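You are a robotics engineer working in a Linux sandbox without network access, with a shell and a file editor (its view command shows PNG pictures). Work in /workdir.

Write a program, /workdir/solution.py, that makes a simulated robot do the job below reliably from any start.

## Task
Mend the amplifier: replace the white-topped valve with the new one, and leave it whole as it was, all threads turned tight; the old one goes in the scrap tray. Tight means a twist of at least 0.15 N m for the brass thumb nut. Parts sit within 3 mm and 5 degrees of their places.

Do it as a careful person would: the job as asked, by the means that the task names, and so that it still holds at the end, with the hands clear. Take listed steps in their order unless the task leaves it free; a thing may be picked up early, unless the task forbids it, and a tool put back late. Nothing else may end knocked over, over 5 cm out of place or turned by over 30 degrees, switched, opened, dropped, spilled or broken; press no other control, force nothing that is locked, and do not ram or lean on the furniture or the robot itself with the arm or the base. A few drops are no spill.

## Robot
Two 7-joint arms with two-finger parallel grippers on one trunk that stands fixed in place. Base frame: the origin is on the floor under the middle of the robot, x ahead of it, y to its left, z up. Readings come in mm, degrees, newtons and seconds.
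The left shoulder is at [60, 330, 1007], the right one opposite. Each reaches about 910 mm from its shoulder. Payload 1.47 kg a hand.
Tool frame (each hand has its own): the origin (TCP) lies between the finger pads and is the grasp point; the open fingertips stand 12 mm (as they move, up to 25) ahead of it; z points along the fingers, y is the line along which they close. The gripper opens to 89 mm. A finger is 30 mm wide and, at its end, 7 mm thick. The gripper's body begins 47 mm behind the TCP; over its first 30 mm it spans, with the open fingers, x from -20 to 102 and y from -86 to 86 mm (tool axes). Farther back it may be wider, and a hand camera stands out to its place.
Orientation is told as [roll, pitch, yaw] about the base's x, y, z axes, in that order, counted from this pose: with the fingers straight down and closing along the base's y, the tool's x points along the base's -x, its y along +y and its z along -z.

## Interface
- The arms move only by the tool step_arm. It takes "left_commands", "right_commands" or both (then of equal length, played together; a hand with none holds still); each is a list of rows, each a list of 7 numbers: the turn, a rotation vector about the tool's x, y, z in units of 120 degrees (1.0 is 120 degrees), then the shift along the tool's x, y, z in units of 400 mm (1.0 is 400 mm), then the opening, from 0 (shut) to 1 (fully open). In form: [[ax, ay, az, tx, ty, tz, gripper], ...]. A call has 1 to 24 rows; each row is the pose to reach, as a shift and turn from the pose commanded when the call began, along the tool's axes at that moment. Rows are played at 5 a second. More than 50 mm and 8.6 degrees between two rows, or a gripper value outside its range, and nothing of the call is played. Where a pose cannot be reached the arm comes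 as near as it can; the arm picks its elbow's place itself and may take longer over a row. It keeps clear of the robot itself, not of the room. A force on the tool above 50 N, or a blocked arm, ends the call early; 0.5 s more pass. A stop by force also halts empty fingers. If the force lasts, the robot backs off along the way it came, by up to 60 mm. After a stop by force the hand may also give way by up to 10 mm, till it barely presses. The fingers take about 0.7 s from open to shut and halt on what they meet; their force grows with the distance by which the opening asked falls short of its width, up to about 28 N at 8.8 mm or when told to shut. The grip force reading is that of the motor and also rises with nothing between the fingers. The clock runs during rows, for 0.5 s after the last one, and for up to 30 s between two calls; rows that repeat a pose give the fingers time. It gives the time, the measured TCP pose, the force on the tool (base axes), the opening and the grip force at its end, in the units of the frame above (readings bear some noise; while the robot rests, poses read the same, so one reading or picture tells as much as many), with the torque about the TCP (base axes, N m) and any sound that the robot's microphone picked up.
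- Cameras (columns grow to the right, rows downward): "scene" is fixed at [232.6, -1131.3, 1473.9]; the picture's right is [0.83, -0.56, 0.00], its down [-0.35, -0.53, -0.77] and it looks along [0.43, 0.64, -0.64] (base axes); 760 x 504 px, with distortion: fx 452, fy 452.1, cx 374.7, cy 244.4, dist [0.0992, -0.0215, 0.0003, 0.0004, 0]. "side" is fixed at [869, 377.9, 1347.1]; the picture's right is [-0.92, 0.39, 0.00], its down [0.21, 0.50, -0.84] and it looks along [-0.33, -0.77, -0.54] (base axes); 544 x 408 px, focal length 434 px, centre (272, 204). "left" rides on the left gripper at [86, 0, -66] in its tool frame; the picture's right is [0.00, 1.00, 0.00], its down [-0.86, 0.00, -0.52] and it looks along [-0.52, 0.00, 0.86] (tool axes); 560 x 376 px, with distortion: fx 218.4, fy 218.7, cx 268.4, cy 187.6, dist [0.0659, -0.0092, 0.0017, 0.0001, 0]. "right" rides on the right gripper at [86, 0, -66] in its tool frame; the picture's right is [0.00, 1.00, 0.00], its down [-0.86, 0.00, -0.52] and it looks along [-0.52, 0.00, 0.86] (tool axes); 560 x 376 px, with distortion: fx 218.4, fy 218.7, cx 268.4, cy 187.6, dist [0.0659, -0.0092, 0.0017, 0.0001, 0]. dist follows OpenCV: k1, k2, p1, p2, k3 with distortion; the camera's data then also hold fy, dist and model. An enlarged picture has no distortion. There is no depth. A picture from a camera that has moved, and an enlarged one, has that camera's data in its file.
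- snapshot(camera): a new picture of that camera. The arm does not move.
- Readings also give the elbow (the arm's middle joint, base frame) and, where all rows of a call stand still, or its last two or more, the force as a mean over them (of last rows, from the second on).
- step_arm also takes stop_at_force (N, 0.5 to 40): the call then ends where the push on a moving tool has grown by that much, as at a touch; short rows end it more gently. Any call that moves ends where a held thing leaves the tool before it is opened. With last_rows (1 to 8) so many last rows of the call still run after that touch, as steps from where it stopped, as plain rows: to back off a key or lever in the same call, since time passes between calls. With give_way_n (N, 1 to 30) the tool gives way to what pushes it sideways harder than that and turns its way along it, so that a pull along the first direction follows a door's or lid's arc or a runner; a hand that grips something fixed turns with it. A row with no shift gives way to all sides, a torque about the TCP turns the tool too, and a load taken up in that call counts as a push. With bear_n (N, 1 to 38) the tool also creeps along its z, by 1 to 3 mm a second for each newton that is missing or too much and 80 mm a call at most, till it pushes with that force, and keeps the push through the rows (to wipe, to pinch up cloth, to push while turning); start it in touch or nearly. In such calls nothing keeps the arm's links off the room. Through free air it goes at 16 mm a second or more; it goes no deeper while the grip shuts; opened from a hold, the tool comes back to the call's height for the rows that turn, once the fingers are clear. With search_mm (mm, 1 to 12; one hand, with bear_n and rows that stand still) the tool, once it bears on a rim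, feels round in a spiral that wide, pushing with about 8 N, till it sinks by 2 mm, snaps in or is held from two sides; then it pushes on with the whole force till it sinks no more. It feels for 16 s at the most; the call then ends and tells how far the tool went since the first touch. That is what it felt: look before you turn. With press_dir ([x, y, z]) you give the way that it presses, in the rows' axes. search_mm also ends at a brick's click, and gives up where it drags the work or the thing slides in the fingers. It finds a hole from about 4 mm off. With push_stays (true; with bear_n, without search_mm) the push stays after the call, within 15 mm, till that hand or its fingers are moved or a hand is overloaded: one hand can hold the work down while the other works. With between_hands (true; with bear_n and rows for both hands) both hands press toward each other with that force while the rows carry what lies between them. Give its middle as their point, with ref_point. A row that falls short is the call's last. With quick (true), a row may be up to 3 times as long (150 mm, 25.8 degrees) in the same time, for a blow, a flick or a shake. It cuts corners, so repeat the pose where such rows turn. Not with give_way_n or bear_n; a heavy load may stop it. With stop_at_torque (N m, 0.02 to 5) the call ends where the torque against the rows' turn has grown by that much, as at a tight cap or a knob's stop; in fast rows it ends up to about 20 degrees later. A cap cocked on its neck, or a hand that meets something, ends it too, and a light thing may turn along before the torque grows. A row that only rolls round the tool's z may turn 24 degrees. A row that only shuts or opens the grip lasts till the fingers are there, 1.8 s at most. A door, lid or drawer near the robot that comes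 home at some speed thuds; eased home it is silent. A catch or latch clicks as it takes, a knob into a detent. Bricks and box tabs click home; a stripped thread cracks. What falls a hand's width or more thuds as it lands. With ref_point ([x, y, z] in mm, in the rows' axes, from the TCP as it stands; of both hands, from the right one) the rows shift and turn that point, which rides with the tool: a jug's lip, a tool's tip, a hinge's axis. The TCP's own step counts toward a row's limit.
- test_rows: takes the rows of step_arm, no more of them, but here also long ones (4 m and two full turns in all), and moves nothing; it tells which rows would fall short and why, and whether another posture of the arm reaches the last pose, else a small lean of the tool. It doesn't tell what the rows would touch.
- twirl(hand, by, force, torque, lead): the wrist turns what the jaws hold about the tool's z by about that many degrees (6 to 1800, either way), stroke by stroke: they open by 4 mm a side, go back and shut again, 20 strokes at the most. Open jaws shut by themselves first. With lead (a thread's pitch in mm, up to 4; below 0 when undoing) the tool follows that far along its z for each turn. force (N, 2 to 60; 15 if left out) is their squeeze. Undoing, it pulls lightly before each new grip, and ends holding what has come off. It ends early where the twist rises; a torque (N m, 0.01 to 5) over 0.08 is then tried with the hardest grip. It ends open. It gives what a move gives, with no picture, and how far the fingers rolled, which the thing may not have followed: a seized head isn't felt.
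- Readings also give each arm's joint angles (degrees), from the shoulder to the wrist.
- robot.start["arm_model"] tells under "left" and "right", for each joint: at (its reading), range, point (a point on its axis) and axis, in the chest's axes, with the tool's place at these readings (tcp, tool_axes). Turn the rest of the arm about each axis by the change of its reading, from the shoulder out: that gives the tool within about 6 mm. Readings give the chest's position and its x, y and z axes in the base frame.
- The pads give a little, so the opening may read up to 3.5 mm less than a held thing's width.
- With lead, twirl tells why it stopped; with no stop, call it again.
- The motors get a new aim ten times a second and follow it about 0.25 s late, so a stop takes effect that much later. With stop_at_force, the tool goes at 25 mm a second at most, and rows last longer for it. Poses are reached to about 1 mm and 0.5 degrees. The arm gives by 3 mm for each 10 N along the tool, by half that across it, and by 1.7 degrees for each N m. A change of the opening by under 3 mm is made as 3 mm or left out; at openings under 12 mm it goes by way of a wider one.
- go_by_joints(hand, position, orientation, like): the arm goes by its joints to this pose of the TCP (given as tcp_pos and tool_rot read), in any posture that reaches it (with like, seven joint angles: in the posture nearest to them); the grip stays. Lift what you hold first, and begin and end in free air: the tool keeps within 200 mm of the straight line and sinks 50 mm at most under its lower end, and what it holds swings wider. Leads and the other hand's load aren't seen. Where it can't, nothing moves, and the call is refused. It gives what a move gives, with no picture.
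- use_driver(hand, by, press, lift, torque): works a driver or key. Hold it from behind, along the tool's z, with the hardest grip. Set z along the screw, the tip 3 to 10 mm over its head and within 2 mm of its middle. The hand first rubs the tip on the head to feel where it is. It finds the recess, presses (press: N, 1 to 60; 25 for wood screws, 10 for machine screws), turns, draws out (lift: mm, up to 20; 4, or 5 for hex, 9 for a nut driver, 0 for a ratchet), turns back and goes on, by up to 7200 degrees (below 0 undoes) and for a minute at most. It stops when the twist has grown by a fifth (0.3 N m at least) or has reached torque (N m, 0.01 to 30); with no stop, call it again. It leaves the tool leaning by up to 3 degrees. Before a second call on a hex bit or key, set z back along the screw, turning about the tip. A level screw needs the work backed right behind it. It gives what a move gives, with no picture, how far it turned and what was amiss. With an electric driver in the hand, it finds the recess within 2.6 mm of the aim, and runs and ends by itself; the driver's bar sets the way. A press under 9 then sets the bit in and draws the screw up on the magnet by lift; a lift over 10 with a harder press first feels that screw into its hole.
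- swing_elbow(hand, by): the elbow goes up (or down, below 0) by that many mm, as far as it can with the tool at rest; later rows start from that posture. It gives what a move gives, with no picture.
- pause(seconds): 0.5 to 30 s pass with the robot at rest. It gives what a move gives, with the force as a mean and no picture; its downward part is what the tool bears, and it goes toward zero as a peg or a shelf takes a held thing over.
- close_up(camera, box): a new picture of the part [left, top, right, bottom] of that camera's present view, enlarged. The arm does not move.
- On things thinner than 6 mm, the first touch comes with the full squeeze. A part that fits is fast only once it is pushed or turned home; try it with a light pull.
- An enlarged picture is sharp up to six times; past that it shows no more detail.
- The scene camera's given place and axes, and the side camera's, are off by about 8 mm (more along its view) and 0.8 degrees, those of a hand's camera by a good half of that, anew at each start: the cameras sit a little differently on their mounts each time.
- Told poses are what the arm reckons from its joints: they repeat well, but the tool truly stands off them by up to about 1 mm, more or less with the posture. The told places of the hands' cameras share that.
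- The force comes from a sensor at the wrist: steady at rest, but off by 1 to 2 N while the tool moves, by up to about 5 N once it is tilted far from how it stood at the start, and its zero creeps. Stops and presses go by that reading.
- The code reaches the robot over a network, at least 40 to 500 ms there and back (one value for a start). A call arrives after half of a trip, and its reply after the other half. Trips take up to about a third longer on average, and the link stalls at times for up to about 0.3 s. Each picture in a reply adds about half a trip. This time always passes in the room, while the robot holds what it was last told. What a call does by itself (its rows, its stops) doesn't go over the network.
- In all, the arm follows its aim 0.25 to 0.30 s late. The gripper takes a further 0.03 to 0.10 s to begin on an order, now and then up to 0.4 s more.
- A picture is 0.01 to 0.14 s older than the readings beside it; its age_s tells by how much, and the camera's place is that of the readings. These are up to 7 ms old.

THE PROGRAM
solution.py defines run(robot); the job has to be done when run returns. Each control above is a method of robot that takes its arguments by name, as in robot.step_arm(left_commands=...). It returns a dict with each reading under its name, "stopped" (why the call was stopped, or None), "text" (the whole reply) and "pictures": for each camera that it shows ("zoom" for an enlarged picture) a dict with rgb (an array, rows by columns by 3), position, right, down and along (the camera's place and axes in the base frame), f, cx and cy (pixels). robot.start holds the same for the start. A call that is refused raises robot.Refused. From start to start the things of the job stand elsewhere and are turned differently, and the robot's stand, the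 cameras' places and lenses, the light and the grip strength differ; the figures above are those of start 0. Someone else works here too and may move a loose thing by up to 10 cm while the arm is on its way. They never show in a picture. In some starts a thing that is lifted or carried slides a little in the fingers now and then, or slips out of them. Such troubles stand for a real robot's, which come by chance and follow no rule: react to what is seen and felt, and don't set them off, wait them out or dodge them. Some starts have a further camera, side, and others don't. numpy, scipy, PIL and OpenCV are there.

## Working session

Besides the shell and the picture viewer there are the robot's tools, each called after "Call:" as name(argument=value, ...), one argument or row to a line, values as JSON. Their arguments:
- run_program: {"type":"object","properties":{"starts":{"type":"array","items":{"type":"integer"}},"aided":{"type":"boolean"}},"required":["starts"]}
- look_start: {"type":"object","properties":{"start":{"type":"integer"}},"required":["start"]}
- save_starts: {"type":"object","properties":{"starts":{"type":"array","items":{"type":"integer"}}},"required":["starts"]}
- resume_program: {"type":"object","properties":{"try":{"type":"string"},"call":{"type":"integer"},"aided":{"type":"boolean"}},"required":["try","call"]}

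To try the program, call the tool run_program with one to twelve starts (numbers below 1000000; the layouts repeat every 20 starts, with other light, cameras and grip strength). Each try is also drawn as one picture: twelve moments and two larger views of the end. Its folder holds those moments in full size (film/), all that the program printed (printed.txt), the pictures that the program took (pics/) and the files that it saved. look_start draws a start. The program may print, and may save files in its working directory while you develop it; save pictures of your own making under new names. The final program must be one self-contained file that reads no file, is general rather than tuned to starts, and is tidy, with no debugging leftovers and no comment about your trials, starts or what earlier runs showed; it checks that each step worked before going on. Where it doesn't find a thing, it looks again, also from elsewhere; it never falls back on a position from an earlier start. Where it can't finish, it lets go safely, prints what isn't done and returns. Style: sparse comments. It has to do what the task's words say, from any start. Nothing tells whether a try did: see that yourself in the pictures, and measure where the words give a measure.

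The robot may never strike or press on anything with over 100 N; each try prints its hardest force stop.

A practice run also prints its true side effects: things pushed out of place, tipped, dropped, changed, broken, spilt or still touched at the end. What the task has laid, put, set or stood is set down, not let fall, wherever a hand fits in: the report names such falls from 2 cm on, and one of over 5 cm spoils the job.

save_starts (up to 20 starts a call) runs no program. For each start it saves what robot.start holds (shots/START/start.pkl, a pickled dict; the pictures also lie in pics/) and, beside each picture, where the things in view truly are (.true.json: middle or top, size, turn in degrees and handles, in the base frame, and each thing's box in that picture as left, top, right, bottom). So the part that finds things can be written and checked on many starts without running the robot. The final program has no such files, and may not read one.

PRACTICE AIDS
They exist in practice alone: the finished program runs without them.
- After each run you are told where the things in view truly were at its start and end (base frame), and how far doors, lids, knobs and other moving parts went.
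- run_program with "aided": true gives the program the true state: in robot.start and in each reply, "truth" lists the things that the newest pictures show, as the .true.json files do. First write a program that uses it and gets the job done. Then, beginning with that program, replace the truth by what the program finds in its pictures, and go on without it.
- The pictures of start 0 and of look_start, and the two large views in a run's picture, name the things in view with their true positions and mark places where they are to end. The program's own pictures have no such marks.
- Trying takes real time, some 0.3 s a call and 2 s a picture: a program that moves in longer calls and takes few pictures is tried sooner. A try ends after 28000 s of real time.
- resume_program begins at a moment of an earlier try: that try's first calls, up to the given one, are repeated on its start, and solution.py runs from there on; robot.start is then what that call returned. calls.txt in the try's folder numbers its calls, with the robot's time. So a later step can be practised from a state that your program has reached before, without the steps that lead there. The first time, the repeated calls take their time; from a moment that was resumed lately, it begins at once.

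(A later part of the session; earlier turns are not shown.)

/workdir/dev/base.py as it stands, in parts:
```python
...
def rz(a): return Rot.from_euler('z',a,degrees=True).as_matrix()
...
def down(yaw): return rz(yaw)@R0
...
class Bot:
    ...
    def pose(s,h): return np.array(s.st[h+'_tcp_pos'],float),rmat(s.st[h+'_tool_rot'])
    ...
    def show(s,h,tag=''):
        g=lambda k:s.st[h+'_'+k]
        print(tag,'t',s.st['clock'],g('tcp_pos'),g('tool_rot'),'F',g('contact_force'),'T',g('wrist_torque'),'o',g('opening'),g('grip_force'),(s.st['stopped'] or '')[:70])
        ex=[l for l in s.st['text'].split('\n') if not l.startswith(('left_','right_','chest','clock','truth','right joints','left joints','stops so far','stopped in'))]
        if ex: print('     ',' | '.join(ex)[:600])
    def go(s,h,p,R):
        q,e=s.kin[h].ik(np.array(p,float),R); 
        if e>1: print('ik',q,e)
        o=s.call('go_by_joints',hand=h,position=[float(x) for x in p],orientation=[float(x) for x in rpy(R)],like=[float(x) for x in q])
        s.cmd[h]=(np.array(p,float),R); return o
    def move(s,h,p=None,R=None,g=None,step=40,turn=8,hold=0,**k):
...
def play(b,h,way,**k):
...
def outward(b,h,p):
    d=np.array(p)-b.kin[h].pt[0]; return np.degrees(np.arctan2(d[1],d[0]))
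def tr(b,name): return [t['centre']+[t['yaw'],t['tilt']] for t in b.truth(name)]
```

Call:
resume_program(
  try="006_start3",
  call=125,
  aided=true,
)

```text
start 3: the program ran to its end; ended at 496 s after 102 calls; force stops 0; side effects: poweramp nut is still touched; picture: runs/008_start3/film.png
truly, at the start (base frame, mm): valve power amplifier middle [681.0, -245.0, 821.0], turned -93.0 degrees; retaining bar middle [641.0, -243.0, 884.0], turned -93.0 degrees; valve middle [643.0, -207.0, 840.0], turned -93.0 degrees; valve middle [603.0, -633.0, 755.0], turned -93.0 degrees; brass thumb nut middle [645.0, -162.0, 897.0], turned -93.0 degrees; brass thumb nut middle [637.0, -325.0, 897.0], turned -93.0 degrees; white-topped valve middle [639.0, -279.0, 840.0], turned -93.0 degrees; poweramp scrap top [624.0, 204.0, 744.0], turned -68.0 degrees
truly, at the end (base frame, mm): valve power amplifier middle [681.0, -245.0, 821.0], turned -93.0 degrees; retaining bar middle [642.0, -244.0, 888.0], turned -93.0 degrees; valve middle [643.0, -207.0, 840.0], turned -93.0 degrees; valve middle [603.0, -633.0, 755.0], turned -93.0 degrees; brass thumb nut middle [658.0, -71.0, 751.0], turned -11.0 degrees; brass thumb nut middle [637.0, -325.0, 897.0], turned 19.0 degrees; white-topped valve middle [640.0, -279.0, 844.0], turned -91.0 degrees; poweramp scrap top [624.0, 204.0, 744.0], turned -68.0 degrees; power amplifier level knob middle [585.0, -313.0, 771.0], turned to 100.0 degrees (shut 0.0, open 270.0); power amplifier presence knob middle [583.0, -358.0, 771.0], turned to 100.0 degrees (shut 0.0, open 270.0); valve holder middle [605.0, -483.0, 752.0], turned -90.0 degrees; amplifier leaflet middle [933.0, -291.0, 873.0], turned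 -83.0 degrees; green mini plug middle [794.0, -632.0, 754.0], turned -90.0 degrees; green mini plug middle [794.0, -668.0, 754.0], turned -90.0 degrees; yellow mini plug middle [794.0, -702.0, 754.0], turned -90.0 degrees
truly, parts that move: power amplifier level knob turns from 0 (shut) to 270 (open) degrees: 100 at the start, 100 to 100 on the way, 100 at the end; power amplifier presence knob turns from 0 (shut) to 270 (open) degrees: 100 at the start, 100 to 100 on the way, 100 at the end
5] o 24.0 28.3 
tight 16 t 474.4 [637.5, -325.3, 918.8] [-0.1, 0.1, -153.1] F [0.0, 0.2, 0.1] T [-0.03, -0.01, 0.05] o 24.0 27.2 
tight 18 t 475.4 [637.5, -325.3, 918.8] [-0.1, 0.1, -155.0] F [-0.1, -0.1, 0.1] T [0.01, -0.02, 0.05] o 24.0 28.0 
tight 20 t 476.4 [637.5, -325.3, 918.8] [-0.1, 0.1, -157.1] F [0.0, 0.0, 0.3] T [-0.01, -0.01, 0.05] o 24.0 28.2 
tight 22 t 477.5 [637.5, -325.3, 918.8] [-0.1, 0.1, -159.1] F [0.1, -0.2, 0.2] T [0.04, 0.01, 0.05] o 24.0 28.0 
tight 24 t 478.5 [637.5, -325.3, 918.8] [-0.1, 0.1, -161.0] F [0.0, -0.2, -0.1] T [0.03, 0.0, 0.05] o 24.0 27.9 
tight 26 t 479.5 [637.5, -325.3, 918.8] [-0.1, 0.1, -162.9] F [0.1, 0.1, -0.1] T [-0.03, 0.02, 0.06] o 24.0 28.3 
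tight 28 t 480.6 [637.5, -325.4, 918.8] [-0.1, 0.1, -165.0] F [0.2, 0.0, -0.1] T [0.0, 0.03, 0.05] o 24.0 28.1 
tight 30 t 481.6 [637.5, -325.4, 918.8] [-0.1, 0.1, -166.9] F [0.1, 0.1, 0.0] T [-0.03, 0.02, 0.05] o 24.0 28.1 
tight 32 t 482.6 [637.5, -325.4, 918.8] [-0.1, 0.1, -169.2] F [0.0, -0.3, 0.1] T [0.04, -0.01, 0.06] o 24.0 27.4 
tight 34 t 483.7 [637.5, -325.4, 918.7] [-0.1, 0.1, -171.1] F [0.0, 0.2, 0.1] T [-0.04, 0.01, 0.05] o 24.0 27.6 
tight 36 t 484.9 [637.5, -325.4, 918.7] [-0.1, 0.1, -173.2] F [0.1, -0.3, 0.3] T [0.06, 0.02, 0.07] o 24.0 27.9 
tight 38 t 486.0 [637.5, -325.4, 918.7] [-0.1, 0.1, -175.1] F [0.0, 0.1, 0.5] T [0.02, 0.01, 0.06] o 24.0 27.7 
tight 40 t 487.0 [637.5, -325.4, 918.7] [-0.1, 0.1, -177.1] F [0.4, 0.1, 0.0] T [0.03, 0.05, 0.06] o 24.0 27.5 
tight 42 t 488.0 [637.5, -325.5, 918.7] [-0.1, 0.1, -179.0] F [0.2, -0.1, 0.0] T [0.05, 0.03, 0.06] o 24.0 27.9 
tight 44 t 489.1 [637.5, -325.5, 918.7] [-0.1, 0.1, 178.9] F [0.3, -0.1, 0.1] T [0.01, 0.03, 0.06] o 24.0 27.9 
tight 46 t 490.1 [637.5, -325.5, 918.7] [-0.1, 0.1, 177.0] F [-0.1, -0.3, 0.1] T [0.03, -0.02, 0.06] o 24.0 27.9 
tight 48 t 491.1 [637.5, -325.5, 918.7] [-0.1, 0.1, 175.1] F [0.0, -0.2, 0.2] T [0.01, 0.01, 0.06] o 24.0 28.0 
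tight 50 t 492.2 [637.5, -325.5, 918.7] [-0.1, 0.1, 173.0] F [-0.2, -0.1, 0.2] T [0.0, -0.02, 0.06] o 24.0 28.4 
tight 52 t 493.2 [637.5, -325.5, 918.7] [-0.1, 0.1, 171.1] F [-0.1, 0.1, 0.0] T [0.0, 0.0, 0.05] o 24.0 28.3 
tight 54 t 494.2 [637.5, -325.5, 918.7] [-0.1, 0.1, 168.9] F [-0.1, 0.1, 0.1] T [0.02, -0.01, 0.08] o 24.0 27.6 
tight 56 t 495.3 [637.5, -325.5, 918.7] [-0.1, 0.1, 166.8] F [0.0, 0.1, 0.2] T [0.01, 0.01, 0.06] o 24.0 28.2 
tight 58 t 496.3 [637.5, -325.6, 918.7] [-0.1, 0.1, 164.9] F [-0.1, -0.2, 0.2] T [0.01, -0.01, 0.07] o 24.0 27.7
```

```bash
cd /workdir; cut -c1-170 runs/008*/printed.txt | sed 's/stopped in row.*/S/' | head -56
```

```text
wrongkey 876 t 244.0 [639.4, -278.7, 879.0] [-0.1, 0.0, 91.9] F [0.2, 0.4, 3.6] T [0.0, -0.04, 0.0] o 28.8 28.2 
wrongkey 872 t 245.5 [639.4, -278.3, 876.8] [0.0, 0.0, 91.9] F [-0.7, 0.4, 6.4] T [-0.02, 0.03, -0.01] o 28.8 27.8 
wrongkey 868 t 246.9 [639.7, -278.4, 876.0] [0.1, 0.1, 91.9] F [-2.9, 0.2, 11.6] T [-0.05, 0.24, -0.01] o 28.8 27.6 
wrongkey 865 t 248.3 [639.8, -278.4, 875.5] [0.2, 0.1, 91.9] F [-4.9, -0.3, 16.3] T [-0.05, 0.38, -0.01] o 28.8 27.6 
push 877 t 254.0 [639.6, -279.0, 879.2] [0.1, 0.0, 52.2] F [-0.1, -0.5, 3.5] T [-0.09, 0.01, -0.01] o 28.8 27.4 
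push 874 t 255.5 [639.9, -279.0, 878.2] [0.0, 0.0, 52.2] F [-0.7, -1.0, 5.3] T [-0.05, 0.03, -0.01] o 28.8 27.6 
push 872 t 256.7 [640.2, -279.0, 876.7] [0.1, 0.0, 52.2] F [-1.5, -0.7, 7.7] T [-0.12, 0.11, 0.0] o 28.8 28.4 
push 870 t 257.9 [640.3, -279.0, 876.5] [0.1, 0.1, 52.2] F [-2.1, -0.8, 9.0] T [-0.12, 0.22, -0.01] o 28.8 27.6 
push 868 t 259.2 [640.3, -278.9, 876.2] [0.1, 0.0, 52.2] F [-2.5, -0.1, 11.3] T [-0.1, 0.25, -0.01] o 28.8 27.3 
push 866 t 260.4 [640.7, -278.4, 875.8] [0.2, 0.1, 52.2] F [-4.3, -0.6, 14.3] T [-0.1, 0.31, -0.01] o 28.8 28.4 
push 864 t 261.6 [640.8, -278.3, 875.4] [0.2, 0.0, 52.2] F [-4.2, -0.6, 16.0] T [-0.04, 0.39, -0.01] o 28.8 27.5 
[[640.0, -279.0, 844.0, -88.0, 1]]
bar t 273.4 [635.2, 16.3, 766.7] [0.1, 0.0, 176.8] F [0.0, 0.3, 0.1] T [-0.02, -0.02, -0.02] o 38.8 27.4 
bar (0, 0, 0) t 281.5 [641.7, -243.4, 911.1] [-0.2, 0.2, 87.1] F [0.4, 0.0, 0.4] T [-0.04, 0.02, 0.0] o 38.8 27.3 S
search t 293.9 [640.7, -243.4, 910.6] [-0.9, 0.9, 88.2] F [-0.1, 0.9, 0.2] T [-0.05, 0.02, -0.08] o 39.2 27.7 S
      the right tool went since the first touch: [-0.6, -0.4, -0.3]
bar (1, 0, 0) t 297.8 [642.1, -243.4, 911.4] [0.1, -0.2, 87.4] F [-1.8, 0.2, 0.0] T [-0.01, 0.09, -0.05] o 39.2 27.3 S
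search t 315.0 [640.4, -243.8, 911.7] [-1.1, 0.7, 85.7] F [6.0, -1.2, 2.0] T [-0.13, -0.02, 1.22] o 39.2 28.2 
      the right tool went since the first touch: [-1.6, -0.3, 0.4]
bar (0, 1.5, 0) t 317.7 [641.0, -242.2, 912.4] [0.0, -0.1, 85.7] F [3.8, -0.9, -0.1] T [-0.07, -0.09, 0.33] o 39.2 27.4 S
search t 335.0 [641.7, -243.5, 911.8] [1.1, 0.0, 86.3] F [-1.8, 11.8, 4.5] T [-0.12, 0.06, 0.17] o 39.2 26.9 
      the right tool went since the first touch: [0.6, -1.4, -0.2]
bar (0, 0, 1) t 337.1 [640.5, -243.5, 915.2] [0.1, -0.3, 87.3] F [0.4, 0.8, -0.6] T [0.04, -0.01, -0.04] o 38.8 26.8 S
search t 354.5 [639.4, -243.5, 911.8] [-1.4, 0.2, 87.2] F [10.7, 2.1, 2.1] T [-0.01, -0.22, -0.01] o 38.8 27.3 
      the right tool went since the first touch: [-1.8, -0.1, -0.1]
bar (2, 2, 0) t 357.2 [640.1, -243.4, 911.5] [0.3, 0.3, 87.1] F [3.0, 0.1, 0.0] T [-0.05, -0.01, 0.02] o 38.8 27.3 S
search t 374.4 [641.0, -243.4, 911.6] [0.7, 0.2, 86.5] F [0.3, 4.4, 5.1] T [0.11, 0.0, 0.34] o 38.8 27.9 
      the right tool went since the first touch: [1.0, 0.2, -0.1]
[[641.0, -244.0, 886.0, -93.0, 2]]
nut t 384.6 [600.4, -55.3, 766.6] [0.1, 0.0, -179.8] F [0.1, 0.3, 0.0] T [-0.03, 0.03, 0.0] o 22.8 27.6 
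nut (3, 0) t 393.1 [640.5, -325.0, 926.5] [-0.3, -0.1, -47.7] F [0.0, 0.1, 0.3] T [-0.01, 0.0, 0.0] o 22.8 27.7 S
nut (2, 0) t 395.9 [639.3, -325.4, 925.7] [-0.3, -0.1, -47.8] F [-0.2, -0.4, 0.0] T [-0.03, 0.04, 0.0] o 22.8 28.9 S
nut (0, 1) t 398.8 [637.4, -322.9, 926.8] [-0.3, -0.1, -47.7] F [0.0, 0.0, 0.4] T [0.0, 0.05, 0.0] o 22.8 28.4 S
nut (0, 0) t 401.7 [637.7, -326.4, 923.4] [-0.2, -0.2, -47.8] F [1.4, -0.1, -0.2] T [-0.04, 0.05, -0.01] o 22.8 28.6 S
turn 0 t 405.1 [637.4, -324.6, 923.9] [0.4, -0.3, 50.2] F [0.4, 0.2, -0.7] T [-0.03, -0.01, -0.01] o 22.8 28.2 
[[658.0, -71.0, 751.0, -11.0, 90], [636.0, -325.0, 905.0, -148.0, 0]]
turn 1 t 412.8 [636.7, -325.8, 923.1] [0.0, -0.1, 49.8] F [-1.6, -1.9, 0.3] T [-0.04, 0.04, -0.01] o 24.0 27.7 
[[658.0, -71.0, 751.0, -11.0, 90], [637.0, -325.0, 902.0, -55.0, 0]]
turn 2 t 420.3 [636.7, -326.1, 922.8] [0.0, 0.0, 49.7] F [-2.0, -2.1, 1.0] T [-0.03, -0.03, 0.0] o 23.5 28.0 
[[658.0, -71.0, 751.0, -11.0, 90], [637.0, -325.0, 901.0, 41.0, 0]]
turn 3 t 428.9 [636.8, -326.0, 921.6] [-0.1, -0.2, 49.7] F [-2.5, -1.9, 0.3] T [-0.03, -0.06, 0.02] o 22.8 27.9 
[[658.0, -71.0, 751.0, -11.0, 90], [637.0, -325.0, 900.0, 139.0, 0]]
turn 4 t 436.5 [636.8, -325.8, 921.4] [0.0, -0.3, 49.9] F [-1.8, -1.3, 0.5] T [-0.04, 0.04, -0.02] o 23.5 28.0 
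[[658.0, -71.0, 751.0, -11.0, 90], [637.0, -325.0, 900.0, -124.0, 0]]
turn 5 t 444.1 [636.8, -326.0, 920.3] [0.0, -0.1, 49.5] F [-2.0, -1.8, 0.3] T [-0.06, -0.01, -0.02] o 24.0 28.0 
[[658.0, -71.0, 751.0, -11.0, 90], [637.0, -325.0, 899.0, -27.0, 0]]
turn 6 t 452.5 [636.6, -326.3, 919.8] [0.1, -0.2, 49.6] F [-0.4, -2.3, 0.3] T [-0.02, 0.09, -0.02] o 22.8 28.1 
[[658.0, -71.0, 751.0, -11.0, 90], [637.0, -325.0, 898.0, 69.0, 0]]
turn 7 t 460.0 [637.1, -325.7, 919.7] [0.2, -0.1, 49.6] F [-2.6, -1.4, 0.4] T [-0.07, -0.09, 0.01] o 23.5 28.0 
[[658.0, -71.0, 751.0, -11.0, 90], [637.0, -325.0, 898.0, 167.0, 0]]
turn 8 t 466.1 [637.4, -325.2, 918.8] [-0.1, 0.1, -137.1] F [-0.3, 0.1, 0.4] T [-0.06, -0.04, 0.03] o 24.0 27.3 S
[[658.0, -71.0, 751.0, -11.0, 90], [637.0, -325.0, 897.0, 77.0, 0]]
tight 2 t 467.1 [637.4, -325.2, 918.8] [-0.1, 0.1, -139.3] F [0.0, 0.2, 0.0] T [0.0, 0.01, 0.03] o 24.0 28.2 
tight 4 t 468.2 [637.4, -325.2, 918.8] [-0.1, 0.1, -141.2] F [0.1, -0.1, 0.2] T [0.04, 0.01, 0.03] o 24.0 27.9 
tight 6 t 469.2 [637.4, -325.2, 918.8] [-0.1, 0.1, -143.1] F [0.0, 0.1, 0.2] T [0.01, -0.01, 0.04] o 24.0 27.6 
tight 8 t 470.2 [637.4, -325.2, 918.8] [-0.1, 0.1, -145.3] F [-0.3, 0.0, 0.1] T [0.01, -0.05, 0.04] o 24.0 27.8 
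```

```bash
cd /workdir; cat dev/base.py > solution.py; cat >> solution.py <<'E'
def run(robot):
    b=Bot(robot); h='right'; b.g[h]=0
    o=np.array([639.1,-278.9,0]); y0=47.2
    b.move(h,o+[0,0,884],down(y0+5)); b.move(h,o+[0,0,877],step=2)
    for f in (12,18,22,26,30,34):
        b.move(h,hold=9,bear_n=f); b.show(h,f'bear {f}'); print(tr(b,'white-topped valve'))
        if b.pose(h)[0][2]<872.5: break
    b.move(h,b.pose(h)[0]+[0,0,.1],hold=1); b.show(h,'rest'); b.move(h,g=.48); b.show(h,'open'); b.move(h,o+[0,0,960]); print(tr(b,'white-topped valve'))
    B=np.array([635,16,0.]); c=np.array([641,-243.3,0])
    b.go(h,B+[0,0,960],down(177)); b.move(h,B+[0,0,790],g=.65); b.move(h,B+[0,0,766],step=5,stop_at_force=4); b.move(h,g=0,hold=1); b.show(h,'bar')
    b.move(h,B+[0,0,960]); b.go(h,c+[0,0,960],down(87)); 
    def to(p,R):
        b.cmd[h]=b.pose(h); b.move(h,p,R,hold=1)
    for dx,dy,da in ((1,0,0),(0,1.5,0),(0,0,1),(2,2,0),(0,0,0)):
        b.move(h,b.pose(h)[0]*[1,1,0]+[0,0,922]); to(c+[dx,dy,922],down(87+da)); b.show(h,'at')
        b.move(h,c+[dx,dy,900],step=2,stop_at_force=5); b.show(h,f'bar {dx,dy,da}')
        if b.pose(h)[0][2]>907:
            b.move(h,hold=2,bear_n=6,search_mm=4); b.show(h,'search')
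    b.move(h,g=.65); b.move(h,c+[0,0,960]); print(tr(b,'retaining bar'))
    N=np.array([600.6,-54.9,0]); b.go(h,N+[0,0,960],down(180)); b.move(h,N+[0,0,790],g=.4); b.move(h,N+[0,0,767],step=5,stop_at_force=4); b.move(h,g=0,hold=1); b.show(h,'nut')
    b.move(h,N+[0,0,960]); n=np.array([637.3,-324.8,0]); y1=outward(b,h,n)+180+132
    b.go(h,n+[0,0,960],down(y1))
    for dx,dy in ((2.5,0),(0,1.5)):
        b.move(h,b.pose(h)[0]*[1,1,0]+[0,0,934]); to(n+[dx,dy,934],down(y1)); b.show(h,'at'); b.move(h,n+[dx,dy,918],step=2,stop_at_force=4); b.show(h,f'nut {dx,dy}')
        b.move(h,hold=2,bear_n=5,search_mm=3); b.show(h,'search'); print(tr(b,'brass thumb nut'))
    p=b.pose(h)[0]; p[:2]=n[:2]
    for i in range(12):
        p=p-[0,0,.73 if i else 1.2]
        play(b,h,[(p,down(y1),0)]+[(p,down(y1-23.9*k),0) for k in range(1,12)]+[(p,down(y1-23.9*11),0)]*2,stop_at_torque=.1); b.show(h,f'turn {i}'); print(tr(b,'brass thumb nut')[-1])
        if b.st['stopped'] : break
        R=b.cmd[h][1]
        play(b,h,[(p,R,.38)]+[(p,down(y1-23.9*k),.38) for k in range(10,-1,-1)]+[(p,down(y1),.38),(p,down(y1),0)])
    p,R=b.cmd[h]
    b.move(h,g=.38); b.move(h,p,down(y1-100)); b.move(h,p,down(y1)); b.move(h,g=0); p,R=b.cmd[h]
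    for a in range(1,27):
        play(b,h,[(p,rz(-10*a)@R,0)]*2); print(10*a,b.st[h+'_wrist_torque'][2],b.st[h+'_opening'],tr(b,'brass thumb nut')[-1],[l for l in b.st['text'].split('\n') if 'heard' in l])
E
```

```text
(no output)
```

Call:
resume_program(
  try="006_start3",
  call=125,
  aided=true,
)

```text
start 3: the program ran to its end; ended at 382 s after 80 calls; force stops 0; side effects: poweramp nut is still touched; picture: runs/009_start3/film.png
truly, at the start (base frame, mm): valve power amplifier middle [681.0, -245.0, 821.0], turned -93.0 degrees; retaining bar middle [641.0, -243.0, 884.0], turned -93.0 degrees; valve middle [643.0, -207.0, 840.0], turned -93.0 degrees; valve middle [603.0, -633.0, 755.0], turned -93.0 degrees; brass thumb nut middle [645.0, -162.0, 897.0], turned -93.0 degrees; brass thumb nut middle [637.0, -325.0, 897.0], turned -93.0 degrees; white-topped valve middle [639.0, -279.0, 840.0], turned -93.0 degrees; poweramp scrap top [624.0, 204.0, 744.0], turned -68.0 degrees
truly, at the end (base frame, mm): valve power amplifier middle [681.0, -245.0, 821.0], turned -93.0 degrees; retaining bar middle [641.0, -244.0, 884.0], turned -93.0 degrees; valve middle [643.0, -207.0, 840.0], turned -93.0 degrees; valve middle [603.0, -633.0, 755.0], turned -93.0 degrees; brass thumb nut middle [658.0, -71.0, 751.0], turned -11.0 degrees; brass thumb nut middle [637.0, -325.0, 902.0], turned 177.0 degrees; white-topped valve middle [640.0, -279.0, 840.0], turned -88.0 degrees; poweramp scrap top [624.0, 204.0, 744.0], turned -68.0 degrees; power amplifier level knob middle [585.0, -313.0, 771.0], turned to 100.0 degrees (shut 0.0, open 270.0); power amplifier presence knob middle [583.0, -358.0, 771.0], turned to 100.0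 degrees (shut 0.0, open 270.0); valve holder middle [605.0, -483.0, 752.0], turned -90.0 degrees; amplifier leaflet middle [933.0, -291.0, 873.0], turned -83.0 degrees; green mini plug middle [794.0, -632.0, 754.0], turned -90.0 degrees; green mini plug middle [794.0, -668.0, 754.0], turned -90.0 degrees; yellow mini plug middle [794.0, -702.0, 754.0], turned -90.0 degrees
truly, parts that move: power amplifier level knob turns from 0 (shut) to 270 (open) degrees: 100 at the start, 100 to 100 on the way, 100 at the end; power amplifier presence knob turns from 0 (shut) to 270 (open) degrees: 100 at the start, 100 to 100 on the way, 100 at the end
 row 7 (right hand): the force on the tool changed by as muc
search t 338.2 [637.5, -326.4, 921.6] [0.3, 0.3, -47.2] F [-0.1, 0.7, 0.1] T [-0.01, -0.03, -0.02] o 22.8 27.8 stopped in row 3 (right hand): it sank and bears again, or is held fro
      the right tool went since the first touch: [-3.0, -2.0, -5.1]
[[658.0, -71.0, 751.0, -11.0, 90], [637.0, -325.0, 903.0, 115.0, 0]]
at t 340.0 [636.2, -323.1, 929.1] [-0.4, 0.3, -47.2] F [0.1, 0.2, -0.4] T [-0.02, 0.02, -0.01] o 22.8 27.7 
nut (0, 1.5) t 341.5 [636.3, -323.2, 926.7] [-0.4, 0.3, -47.2] F [0.0, 0.2, 0.5] T [-0.03, 0.05, -0.01] o 22.8 27.7 stopped in row 4 (right hand): the force on the tool changed by as muc
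search t 346.4 [637.8, -326.2, 921.4] [-0.2, 0.3, -47.2] F [1.0, 0.6, 0.7] T [-0.03, 0.02, -0.01] o 22.8 28.0 stopped in row 3 (right hand): it sank and bears again, or is held fro
      the right tool went since the first touch: [0.9, -3.2, -5.2]
[[658.0, -71.0, 751.0, -11.0, 90], [637.0, -325.0, 903.0, 115.0, 0]]
turn 0 t 347.9 [636.9, -326.3, 921.1] [0.0, -0.1, -87.0] F [0.9, -0.5, 0.7] T [-0.07, 0.03, 0.0] o 22.8 27.8 stopped in row 5 (right hand): the torque grew by the amount asked; th
[637.0, -325.0, 903.0, 75.0, 0]
10 -0.01 23.2 [637.0, -325.0, 903.0, 66.0, 0] []
20 -0.03 23.2 [637.0, -325.0, 902.0, 56.0, 0] []
30 -0.02 23.2 [637.0, -325.0, 902.0, 46.0, 0] []
40 0.0 23.2 [637.0, -325.0, 902.0, 36.0, 0] []
50 -0.01 23.2 [637.0, -325.0, 902.0, 26.0, 0] []
60 -0.02 23.2 [637.0, -325.0, 902.0, 16.0, 0] []
70 -0.01 23.2 [637.0, -325.0, 902.0, 6.0, 0] []
80 0.0 23.2 [637.0, -325.0, 902.0, -4.0, 0] []
90 0.01 23.2 [637.0, -325.0, 902.0, -14.0, 0] []
100 0.01 23.2 [637.0, -325.0, 902.0, -24.0, 0] []
110 0.01 23.2 [637.0, -325.0, 902.0, -34.0, 0] []
120 0.01 23.2 [637.0, -325.0, 902.0, -44.0, 0] []
130 0.01 23.2 [637.0, -325.0, 902.0, -54.0, 0] []
140 0.01 22.8 [637.0, -325.0, 902.0, -64.0, 0] []
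150 -0.01 22.8 [637.0, -325.0, 902.0, -74.0, 0] []
160 -0.01 22.8 [637.0, -325.0, 902.0, -83.0, 0] []
170 0.01 22.8 [637.0, -325.0, 902.0, -93.0, 0] []
180 0.01 22.8 [637.0, -325.0, 902.0, -103.0, 0] []
190 0.01 22.8 [637.0, -325.0, 902.0, -113.0, 0] []
200 0.02 22.8 [637.0, -325.0, 902.0, -123.0, 0] []
210 0.02 22.8 [637.0, -325.0, 902.0, -133.0, 0] []
220 0.02 22.8 [637.0, -325.0, 902.0, -143.0, 0] []
230 0.01 22.8 [637.0, -325.0, 902.0, -153.0, 0] []
240 0.02 22.8 [637.0, -325.0, 902.0, -163.0, 0] []
250 0.02 22.8 [637.0, -325.0, 902.0, -173.0, 0] []
260 0.01 22.8 [637.0, -325.0, 902.0, 177.0, 0] []
```

```bash
cd /workdir; cut -c1-170 runs/009*/printed.txt | sed 's/stopped in row.*/S/' | head -44
```

```text
bear 12 t 245.7 [640.4, -278.8, 876.0] [0.2, 0.2, 52.0] F [-3.6, -0.8, 12.0] T [-0.13, 0.28, -0.01] o 28.8 27.8 
[[640.0, -279.0, 845.0, -88.0, 1]]
bear 18 t 248.3 [641.0, -278.0, 874.8] [0.1, -0.1, 52.1] F [-3.2, 0.0, 17.1] T [-0.05, 0.26, 0.0] o 28.8 27.5 
[[640.0, -278.0, 844.0, -88.0, 2]]
bear 22 t 250.9 [641.3, -278.0, 871.0] [0.1, -0.3, 52.1] F [-5.8, -0.6, 21.3] T [0.06, 0.3, 0.0] o 28.8 27.6 
      heard: snap
[[641.0, -278.0, 840.0, -88.0, 2]]
rest t 251.9 [641.3, -278.0, 871.0] [0.1, -0.3, 52.1] F [-6.2, -0.9, 21.6] T [0.1, 0.23, 0.0] o 28.8 28.3 
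open t 253.8 [641.1, -278.1, 871.0] [0.1, -0.4, 52.1] F [-0.1, 0.3, 0.1] T [-0.04, -0.02, -0.01] o 42.5 0.0 
[[640.0, -279.0, 840.0, -88.0, 2]]
bar t 262.5 [634.7, 16.2, 765.8] [0.2, 0.0, 177.0] F [0.3, 0.6, 0.0] T [-0.07, 0.04, -0.01] o 38.8 27.9 
at t 269.8 [642.9, -243.7, 922.7] [0.0, -0.1, 86.7] F [0.0, 0.1, -0.9] T [-0.01, 0.01, -0.01] o 38.8 28.3 
bar (1, 0, 0) t 271.6 [642.8, -242.8, 917.4] [-0.1, -0.5, 86.6] F [0.0, 0.2, 0.1] T [0.04, 0.01, -0.01] o 38.8 28.1 S
search t 278.6 [641.2, -241.7, 903.7] [-0.3, 2.2, 87.0] F [0.0, -0.6, 0.8] T [0.06, 0.02, -0.02] o 38.8 28.4 S
      the right tool went since the first touch: [-1.7, 1.5, -13.0]
at t 280.6 [641.1, -241.4, 922.8] [-0.2, 0.2, 86.9] F [0.2, 0.2, -0.7] T [-0.02, 0.03, -0.02] o 38.8 27.8 
bar (0, 1.5, 0) t 282.2 [641.8, -241.7, 919.8] [-0.2, 0.4, 86.7] F [-0.2, -0.3, -0.5] T [-0.08, -0.02, -0.01] o 38.8 27.9 S
search t 292.1 [640.6, -244.0, 903.6] [-0.6, 1.2, 86.4] F [0.7, -0.1, -0.3] T [-0.05, 0.03, 0.02] o 38.8 27.9 S
      the right tool went since the first touch: [-0.7, -1.5, -2.0]
at t 294.0 [641.7, -243.1, 922.7] [0.1, -0.1, 87.9] F [-0.1, 0.2, -0.7] T [-0.01, -0.01, -0.01] o 38.8 27.6 
bar (0, 0, 1) t 295.7 [641.8, -242.9, 918.4] [-0.3, 0.3, 87.9] F [-0.4, 0.3, -0.6] T [-0.06, -0.04, -0.01] o 38.8 28.0 S
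search t 299.7 [641.7, -243.9, 903.2] [-0.1, -0.2, 87.3] F [-0.1, 0.2, -0.2] T [0.01, -0.03, -0.02] o 38.8 27.9 S
      the right tool went since the first touch: [-0.5, -0.6, -14.3]
at t 301.8 [643.4, -241.0, 921.1] [0.1, 0.3, 86.8] F [-0.2, 0.0, -0.3] T [0.02, -0.02, -0.01] o 38.8 27.4 
bar (2, 2, 0) t 303.4 [643.8, -241.0, 917.4] [-0.1, -0.2, 86.9] F [-0.3, 0.3, 0.3] T [-0.11, 0.01, -0.03] o 38.8 27.5 S
search t 309.8 [641.4, -243.9, 903.2] [-0.3, 0.7, 86.8] F [0.2, 0.0, 0.8] T [-0.01, 0.05, 0.02] o 38.8 27.5 S
      the right tool went since the first touch: [-2.6, -2.8, -14.1]
at t 311.8 [641.7, -243.2, 922.6] [-0.1, 0.0, 86.8] F [-0.2, 0.3, -0.6] T [-0.04, -0.02, -0.02] o 38.8 27.7 
bar (0, 0, 0) t 314.9 [641.6, -243.5, 903.5] [-0.2, 0.6, 86.8] F [-0.1, 0.4, 0.0] T [-0.07, 0.02, -0.03] o 38.8 27.3 S
[[641.0, -244.0, 884.0, -93.0, 0]]
nut t 324.0 [600.6, -54.6, 767.5] [0.1, 0.0, -179.8] F [0.0, 0.2, -0.3] T [-0.03, 0.01, -0.01] o 22.8 28.1 
at t 331.6 [640.5, -324.4, 934.5] [0.3, 0.0, -47.1] F [0.1, 0.3, -0.6] T [-0.04, 0.02, -0.01] o 22.8 27.3 
nut (2.5, 0) t 333.6 [640.4, -324.4, 926.7] [0.2, 0.0, -47.2] F [-0.1, 0.3, 0.5] T [-0.04, -0.02, -0.02] o 22.8 28.0 S
search t 338.2 [637.5, -326.4, 921.6] [0.3, 0.3, -47.2] F [-0.1, 0.7, 0.1] T [-0.01, -0.03, -0.02] o 22.8 27.8 S
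      the right tool went since the first touch: [-3.0, -2.0, -5.1]
[[658.0, -71.0, 751.0, -11.0, 90], [637.0, -325.0, 903.0, 115.0, 0]]
at t 340.0 [636.2, -323.1, 929.1] [-0.4, 0.3, -47.2] F [0.1, 0.2, -0.4] T [-0.02, 0.02, -0.01] o 22.8 27.7 
nut (0, 1.5) t 341.5 [636.3, -323.2, 926.7] [-0.4, 0.3, -47.2] F [0.0, 0.2, 0.5] T [-0.03, 0.05, -0.01] o 22.8 27.7 S
search t 346.4 [637.8, -326.2, 921.4] [-0.2, 0.3, -47.2] F [1.0, 0.6, 0.7] T [-0.03, 0.02, -0.01] o 22.8 28.0 S
      the right tool went since the first touch: [0.9, -3.2, -5.2]
[[658.0, -71.0, 751.0, -11.0, 90], [637.0, -325.0, 903.0, 115.0, 0]]
turn 0 t 347.9 [636.9, -326.3, 921.1] [0.0, -0.1, -87.0] F [0.9, -0.5, 0.7] T [-0.07, 0.03, 0.0] o 22.8 27.8 S
[637.0, -325.0, 903.0, 75.0, 0]
10 -0.01 23.2 [637.0, -325.0, 903.0, 66.0, 0] []
```

```bash
cd /workdir
mkdir -p src; cat > src/10_geometry.py <<'E'
"""Replace the white-topped valve of a valve amplifier. Lengths are in mm, angles in degrees."""
import itertools

import cv2
import numpy as np
from scipy.optimize import least_squares
from scipy.spatial.transform import Rotation

X, Y, Z = np.eye(3)
BENCH = 740.0
JAWS = 88.8


class Setback(Exception):
    """A step did not work."""


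# ---------------------------------------------------------------- poses (4 x 4, often stacked)

def unit(v):
    return v / np.maximum(np.linalg.norm(v, axis=-1, keepdims=True), 1e-9)


def shift(v):
    v = np.asarray(v, float)
    T = np.tile(np.eye(4), v.shape[:-1] + (1, 1))
    T[..., :3, 3] = v
    return T


def turn(rotvec):
    v = np.asarray(rotvec, float)
    T = np.tile(np.eye(4), v.shape[:-1] + (1, 1))
    T[..., :3, :3] = Rotation.from_rotvec(v.reshape(-1, 3), degrees=True).as_matrix().reshape(v.shape + (3,))
    return T


def about(axis, angle):
    return turn(np.multiply.outer(np.asarray(angle, float), axis))


def up(height):
    return shift(np.multiply.outer(np.asarray(height, float), Z))


def flat(x, y, z, yaw=0.0):
    return shift(np.stack(np.broadcast_arrays(x, y, z), -1)) @ about(Z, yaw)


def inv(T):
    return np.linalg.inv(T)


def pos(T):
    return T[..., :3, 3]


def apply(T, points):
    return np.asarray(points, float) @ np.swapaxes(T[..., :3, :3], -1, -2) + pos(T)[..., None, :]


def rotvec(T):
    return Rotation.from_matrix(T[:3, :3]).as_rotvec(degrees=True)


def azimuth(v):
    return np.degrees(np.arctan2(v[..., 1], v[..., 0]))


def yaw_of(T):
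    return azimuth(T[..., :3, 0])


def slant(T):
    return np.degrees(np.arccos(np.clip(T[..., 2, 2], -1, 1)))


def wrap(angle):
    return (angle + 180) % 360 - 180


def gap(A, B):
    return np.linalg.norm(pos(A) - pos(B), axis=-1)


def turned(T, rotvec_, centre):
    """T turned about a point, in the base's axes."""
    return shift(centre) @ turn(rotvec_) @ shift(-np.asarray(centre)) @ T


def ring(radius, height, angles):
    a = np.radians(angles)
    return np.stack(np.broadcast_arrays(radius * np.cos(a), radius * np.sin(a), height), -1)


def grid(*axes):
    return [a.ravel() for a in np.meshgrid(*axes, indexing="ij")]


DOWN = about(Y, 180)

E
cat > src/20_arm.py <<'E'

# ---------------------------------------------------------------- the arms

def tip_reach(opening):
    return np.sqrt(55 ** 2 - (opening / 2 - 9) ** 2) - 29.8


def hand_balls(opening):
    """Balls (x, y, z, radius) that cover fingers, gripper and camera, in the tool frame."""
    tip = tip_reach(opening)
    balls = [(0, 0, -125, 60), (0, 0, -180, 58), (86, 0, -74, 27), (62, 0, -115, 25)]
    for side in (-1, 1):
        balls += [(0, side * 24, -84, 32), (0, side * (opening / 4 + 31), tip / 2 - 76, 19)]
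        for back, out, r in ((3.5, 3.5, 3.5), (13, 4.5, 4.5), (23, 6, 6), (33, 8, 8), (45, 14, 11), (59, 23, 13)):
            balls += [(x * (17 - r), side * (opening / 2 + out), tip - back, r) for x in (-1, 0, 1)]
    return np.array(balls)


def placed(T, balls):
    centres = apply(T, balls[:, :3])
    return np.concatenate([centres, np.broadcast_to(balls[:, 3:], centres.shape[:-1] + (1,))], -1)


def clearance(balls, prisms):
    """Least distance from balls to the bench and to rounded prisms that stand on it.

    A prism is (x, y, yaw, half length, half width, corner radius, top)."""
    least = balls[..., 2] - BENCH
    for x, y, yaw, hx, hy, r, top in prisms:
        c, s = np.cos(np.radians(yaw)), np.sin(np.radians(yaw))
        dx, dy = balls[..., 0] - x, balls[..., 1] - y
        side = np.hypot(np.maximum(abs(c * dx + s * dy) - hx, 0), np.maximum(abs(c * dy - s * dx) - hy, 0)) - r
        least = np.minimum(least, np.hypot(np.maximum(side, 0), np.maximum(balls[..., 2] - top, 0)))
    return (least - balls[..., 3]).min(-1)


class Chain:
    """Kinematics of one arm; solved with the elbow in the arm's upright plane."""

    def __init__(self, model, chest):
        self.limits = np.array(model["range"], float)
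        self.points = np.array(model["point"]) + chest
        self.axes = unit(np.array(model["axis"]))
        self.tool = shift(np.array(model["tcp"]) + chest)
        self.tool[:3, :3] = Rotation.from_matrix(np.array(model["tool_axes"]).T).as_matrix()
        links = self.links(-np.array(model["at"]))
        self.points = np.array([apply(T, [p])[0] for T, p in zip(links, self.points)])
        self.axes = np.round([T[:3, :3] @ a for T, a in zip(links, self.axes)])
        self.tool = links[-1] @ self.tool
        self.shoulder = self.points[0]

    def links(self, q):
        T, out = np.eye(4), []
        for i in range(7):
            T = T @ shift(self.points[i]) @ about(self.axes[i], q[..., i]) @ shift(-self.points[i])
            out.append(T)
        return out

    def place(self, q):
        """The tool's pose, and balls that cover forearm and wrist."""
        links = self.links(q)
        elbow, wrist, knuckle = (apply(links[i], self.points[i:i + 1]) for i in (3, 5, 6))
        centres = np.concatenate([elbow + k * (wrist - elbow) for k in (0, .3, .6, 1)] + [knuckle], -2)
        radii = np.broadcast_to(np.array([[85], [70], [75], [80], [62.]]), centres.shape[:-1] + (1,))
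        return links[-1] @ self.tool, np.concatenate([centres, radii], -1)

    def solve(self, T):
        """Joint angles for stacked poses, and a cost of each posture (infinite if out of reach)."""
        upper, fore = self.points[3] - self.shoulder, self.points[5] - self.points[3]
        offset = pos(self.tool) - self.points[5]
        a, b = np.linalg.norm(upper), np.linalg.norm(fore)
        z, p = T[..., :3, 2], pos(T) - self.shoulder
        hinge = unit(np.cross(z, np.cross(np.cross(Z, p - offset[2] * z), z)))
        for _ in range(14):
            wrist = p - offset[2] * z - offset[0] * np.cross(hinge, z)
            out, far = unit(wrist * [1, 1, 0]), np.linalg.norm(wrist, axis=-1)
            bend = np.arccos(np.clip((far ** 2 - a * a - b * b) / (2 * a * b), -1, 1))
            lift = np.arccos(wrist[..., 2] / far) - np.arctan2(b * np.sin(bend), a + b * np.cos(bend))
            pitch = (lift + bend - np.arctan2(fore[0], fore[2]))[..., None]
            forearm, normal = out * np.sin(pitch) + Z * np.cos(pitch), np.cross(Z, out)
            step = np.cross(z, forearm)
            miss = np.sum(hinge * forearm, -1)
            step = unit(step * np.sign(np.sum(step * hinge, -1, keepdims=True)))
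            used, hinge = hinge, unit(hinge + .6 * step * np.minimum(1, 30 * abs(miss))[..., None])

        def angle(u, v, axis):
            return np.arctan2(np.sum(np.cross(u, v) * axis, -1), np.sum(u * v, -1))

        q2 = lift - np.arctan2(upper[0], upper[2])
        q = np.degrees(np.stack([np.arctan2(out[..., 1], out[..., 0]), q2, 0 * q2, pitch[..., 0] - q2,
                                 angle(normal, used, forearm), angle(forearm, z, used),
                                 angle(used, -T[..., :3, 1], z)], -1)) * self.axes.sum(-1)
        room = np.minimum(q - self.limits[:, 0], self.limits[:, 1] - q).min(-1)
        fine = (far < a + b - 5) & (far > 230) & (abs(miss) < .01) & (room > 22) & (q[..., 1] > -65)
        cost = (np.maximum(far - (a + b - 45), 0) / 25) ** 2 + (q[..., 6] / 150) ** 4 + (q[..., 4] / 90) ** 2
        return q, np.where(fine, cost + np.exp(-(q[..., 5] / 15) ** 2), np.inf)

E
cat > dev/build.sh <<'E'
#!/bin/bash
# build.sh [extra file]: concatenates src into solution.py
cd /workdir; cat src/[0-8]*.py > dev/lib.py; cat dev/lib.py ${1:-src/90_main.py} > solution.py
E
chmod +x dev/build.sh; echo > /tmp/e.py; dev/build.sh /tmp/e.py; cat > dev/t_ik.py <<'E'
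import pickle,time,sys; sys.path.insert(0,'dev')
from lib import *
np.set_printoptions(precision=2,suppress=True,linewidth=150)
d=pickle.load(open('shots/3/start.pkl','rb'))
rng=np.random.default_rng(0)
for h in('left','right'):
    c=Chain(d['arm_model'][h],np.array(d['chest position']))
    print(c.place(np.array(d[h+'_joint angles']))[0][:3,3],d[h+'_tcp_pos'])
    N=5000
    T=shift(c.shoulder*[1,1,0]+rng.uniform([300,-400,760],[750,400,1000],(N,3)))@about(Z,rng.uniform(-180,180,N))@about(Y,rng.uniform(0,70,N))@about(Z,rng.uniform(-180,180,N))@DOWN
    t=time.time();q,cost=c.solve(T);print(time.time()-t);ok=np.isfinite(cost)
    t=time.time();T2,b=c.place(q);print(time.time()-t)
    e=gap(T,T2)[ok];r=np.abs(T-T2)[ok][:,:3,:3].max((1,2));print(ok.mean(),np.percentile(e,[50,99,100]),np.percentile(r,[50,99,100])*57)
    for x in (600,690,700,705,710): print(x,c.solve(flat(60+x,c.shoulder[1],917,180)@DOWN))
    for tilt in (40,50,55,60,65,70,80): print(tilt,[r for r in range(600,900,5) if np.isfinite(c.solve(flat(60+r,c.shoulder[1],790,180)@about(Y,tilt)@DOWN)[1])][-3:])
E
python3 dev/t_ik.py
```

```text
[ 382.61   85.36 1129.86] [382.2, 85.1, 1129.3]
0.07533740997314453
0.16640710830688477
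0.5454 [0.66 1.23 1.95] [0.17 0.43 0.57]
600 (array([ 0.  , 27.46, -0.  , 88.28, -0.  , 64.25, -0.  ]), array(0.))
690 (array([ 0.  , 51.98, -0.  , 47.88, -0.  , 80.14, -0.  ]), array(1.42))
700 (array([ 0.  , 57.59, -0.  , 37.94, -0.  , 84.46, -0.  ]), array(2.49))
705 (array([ 0.  , 62.99, -0.  , 28.19, -0.  , 88.83, -0.  ]), array(inf))
710 (array([ 0.  , 65.94, -0.  , 22.92, -0.  , 91.14, -0.  ]), array(inf))
40 [845, 850, 855]
50 [860, 865, 870]
55 [860, 865, 870]
60 [865, 870, 875]
65 [860, 865, 870]
70 [855, 860, 865]
80 [840, 845, 850]
[ 311.38 -238.1  1180.75] [311.1, -238.0, 1180.7]
0.03973650932312012
0.20589828491210938
0.5746 [0.65 1.17 2.02] [0.17 0.42 0.57]
600 (array([-0.  , 27.48,  0.  , 88.28,  0.  , 64.25,  0.  ]), array(0.))
690 (array([-0.  , 52.  ,  0.  , 47.87,  0.  , 80.13,  0.  ]), array(1.42))
700 (array([-0.  , 57.61,  0.  , 37.93,  0.  , 84.46,  0.  ]), array(2.49))
705 (array([-0.  , 62.99,  0.  , 28.19,  0.  , 88.82,  0.  ]), array(inf))
710 (array([-0.  , 65.96,  0.  , 22.9 ,  0.  , 91.14,  0.  ]), array(inf))
40 [845, 850, 855]
50 [860, 865, 870]
55 [860, 865, 870]
60 [865, 870, 875]
65 [860, 865, 870]
70 [855, 860, 865]
80 [835, 840, 845]
```

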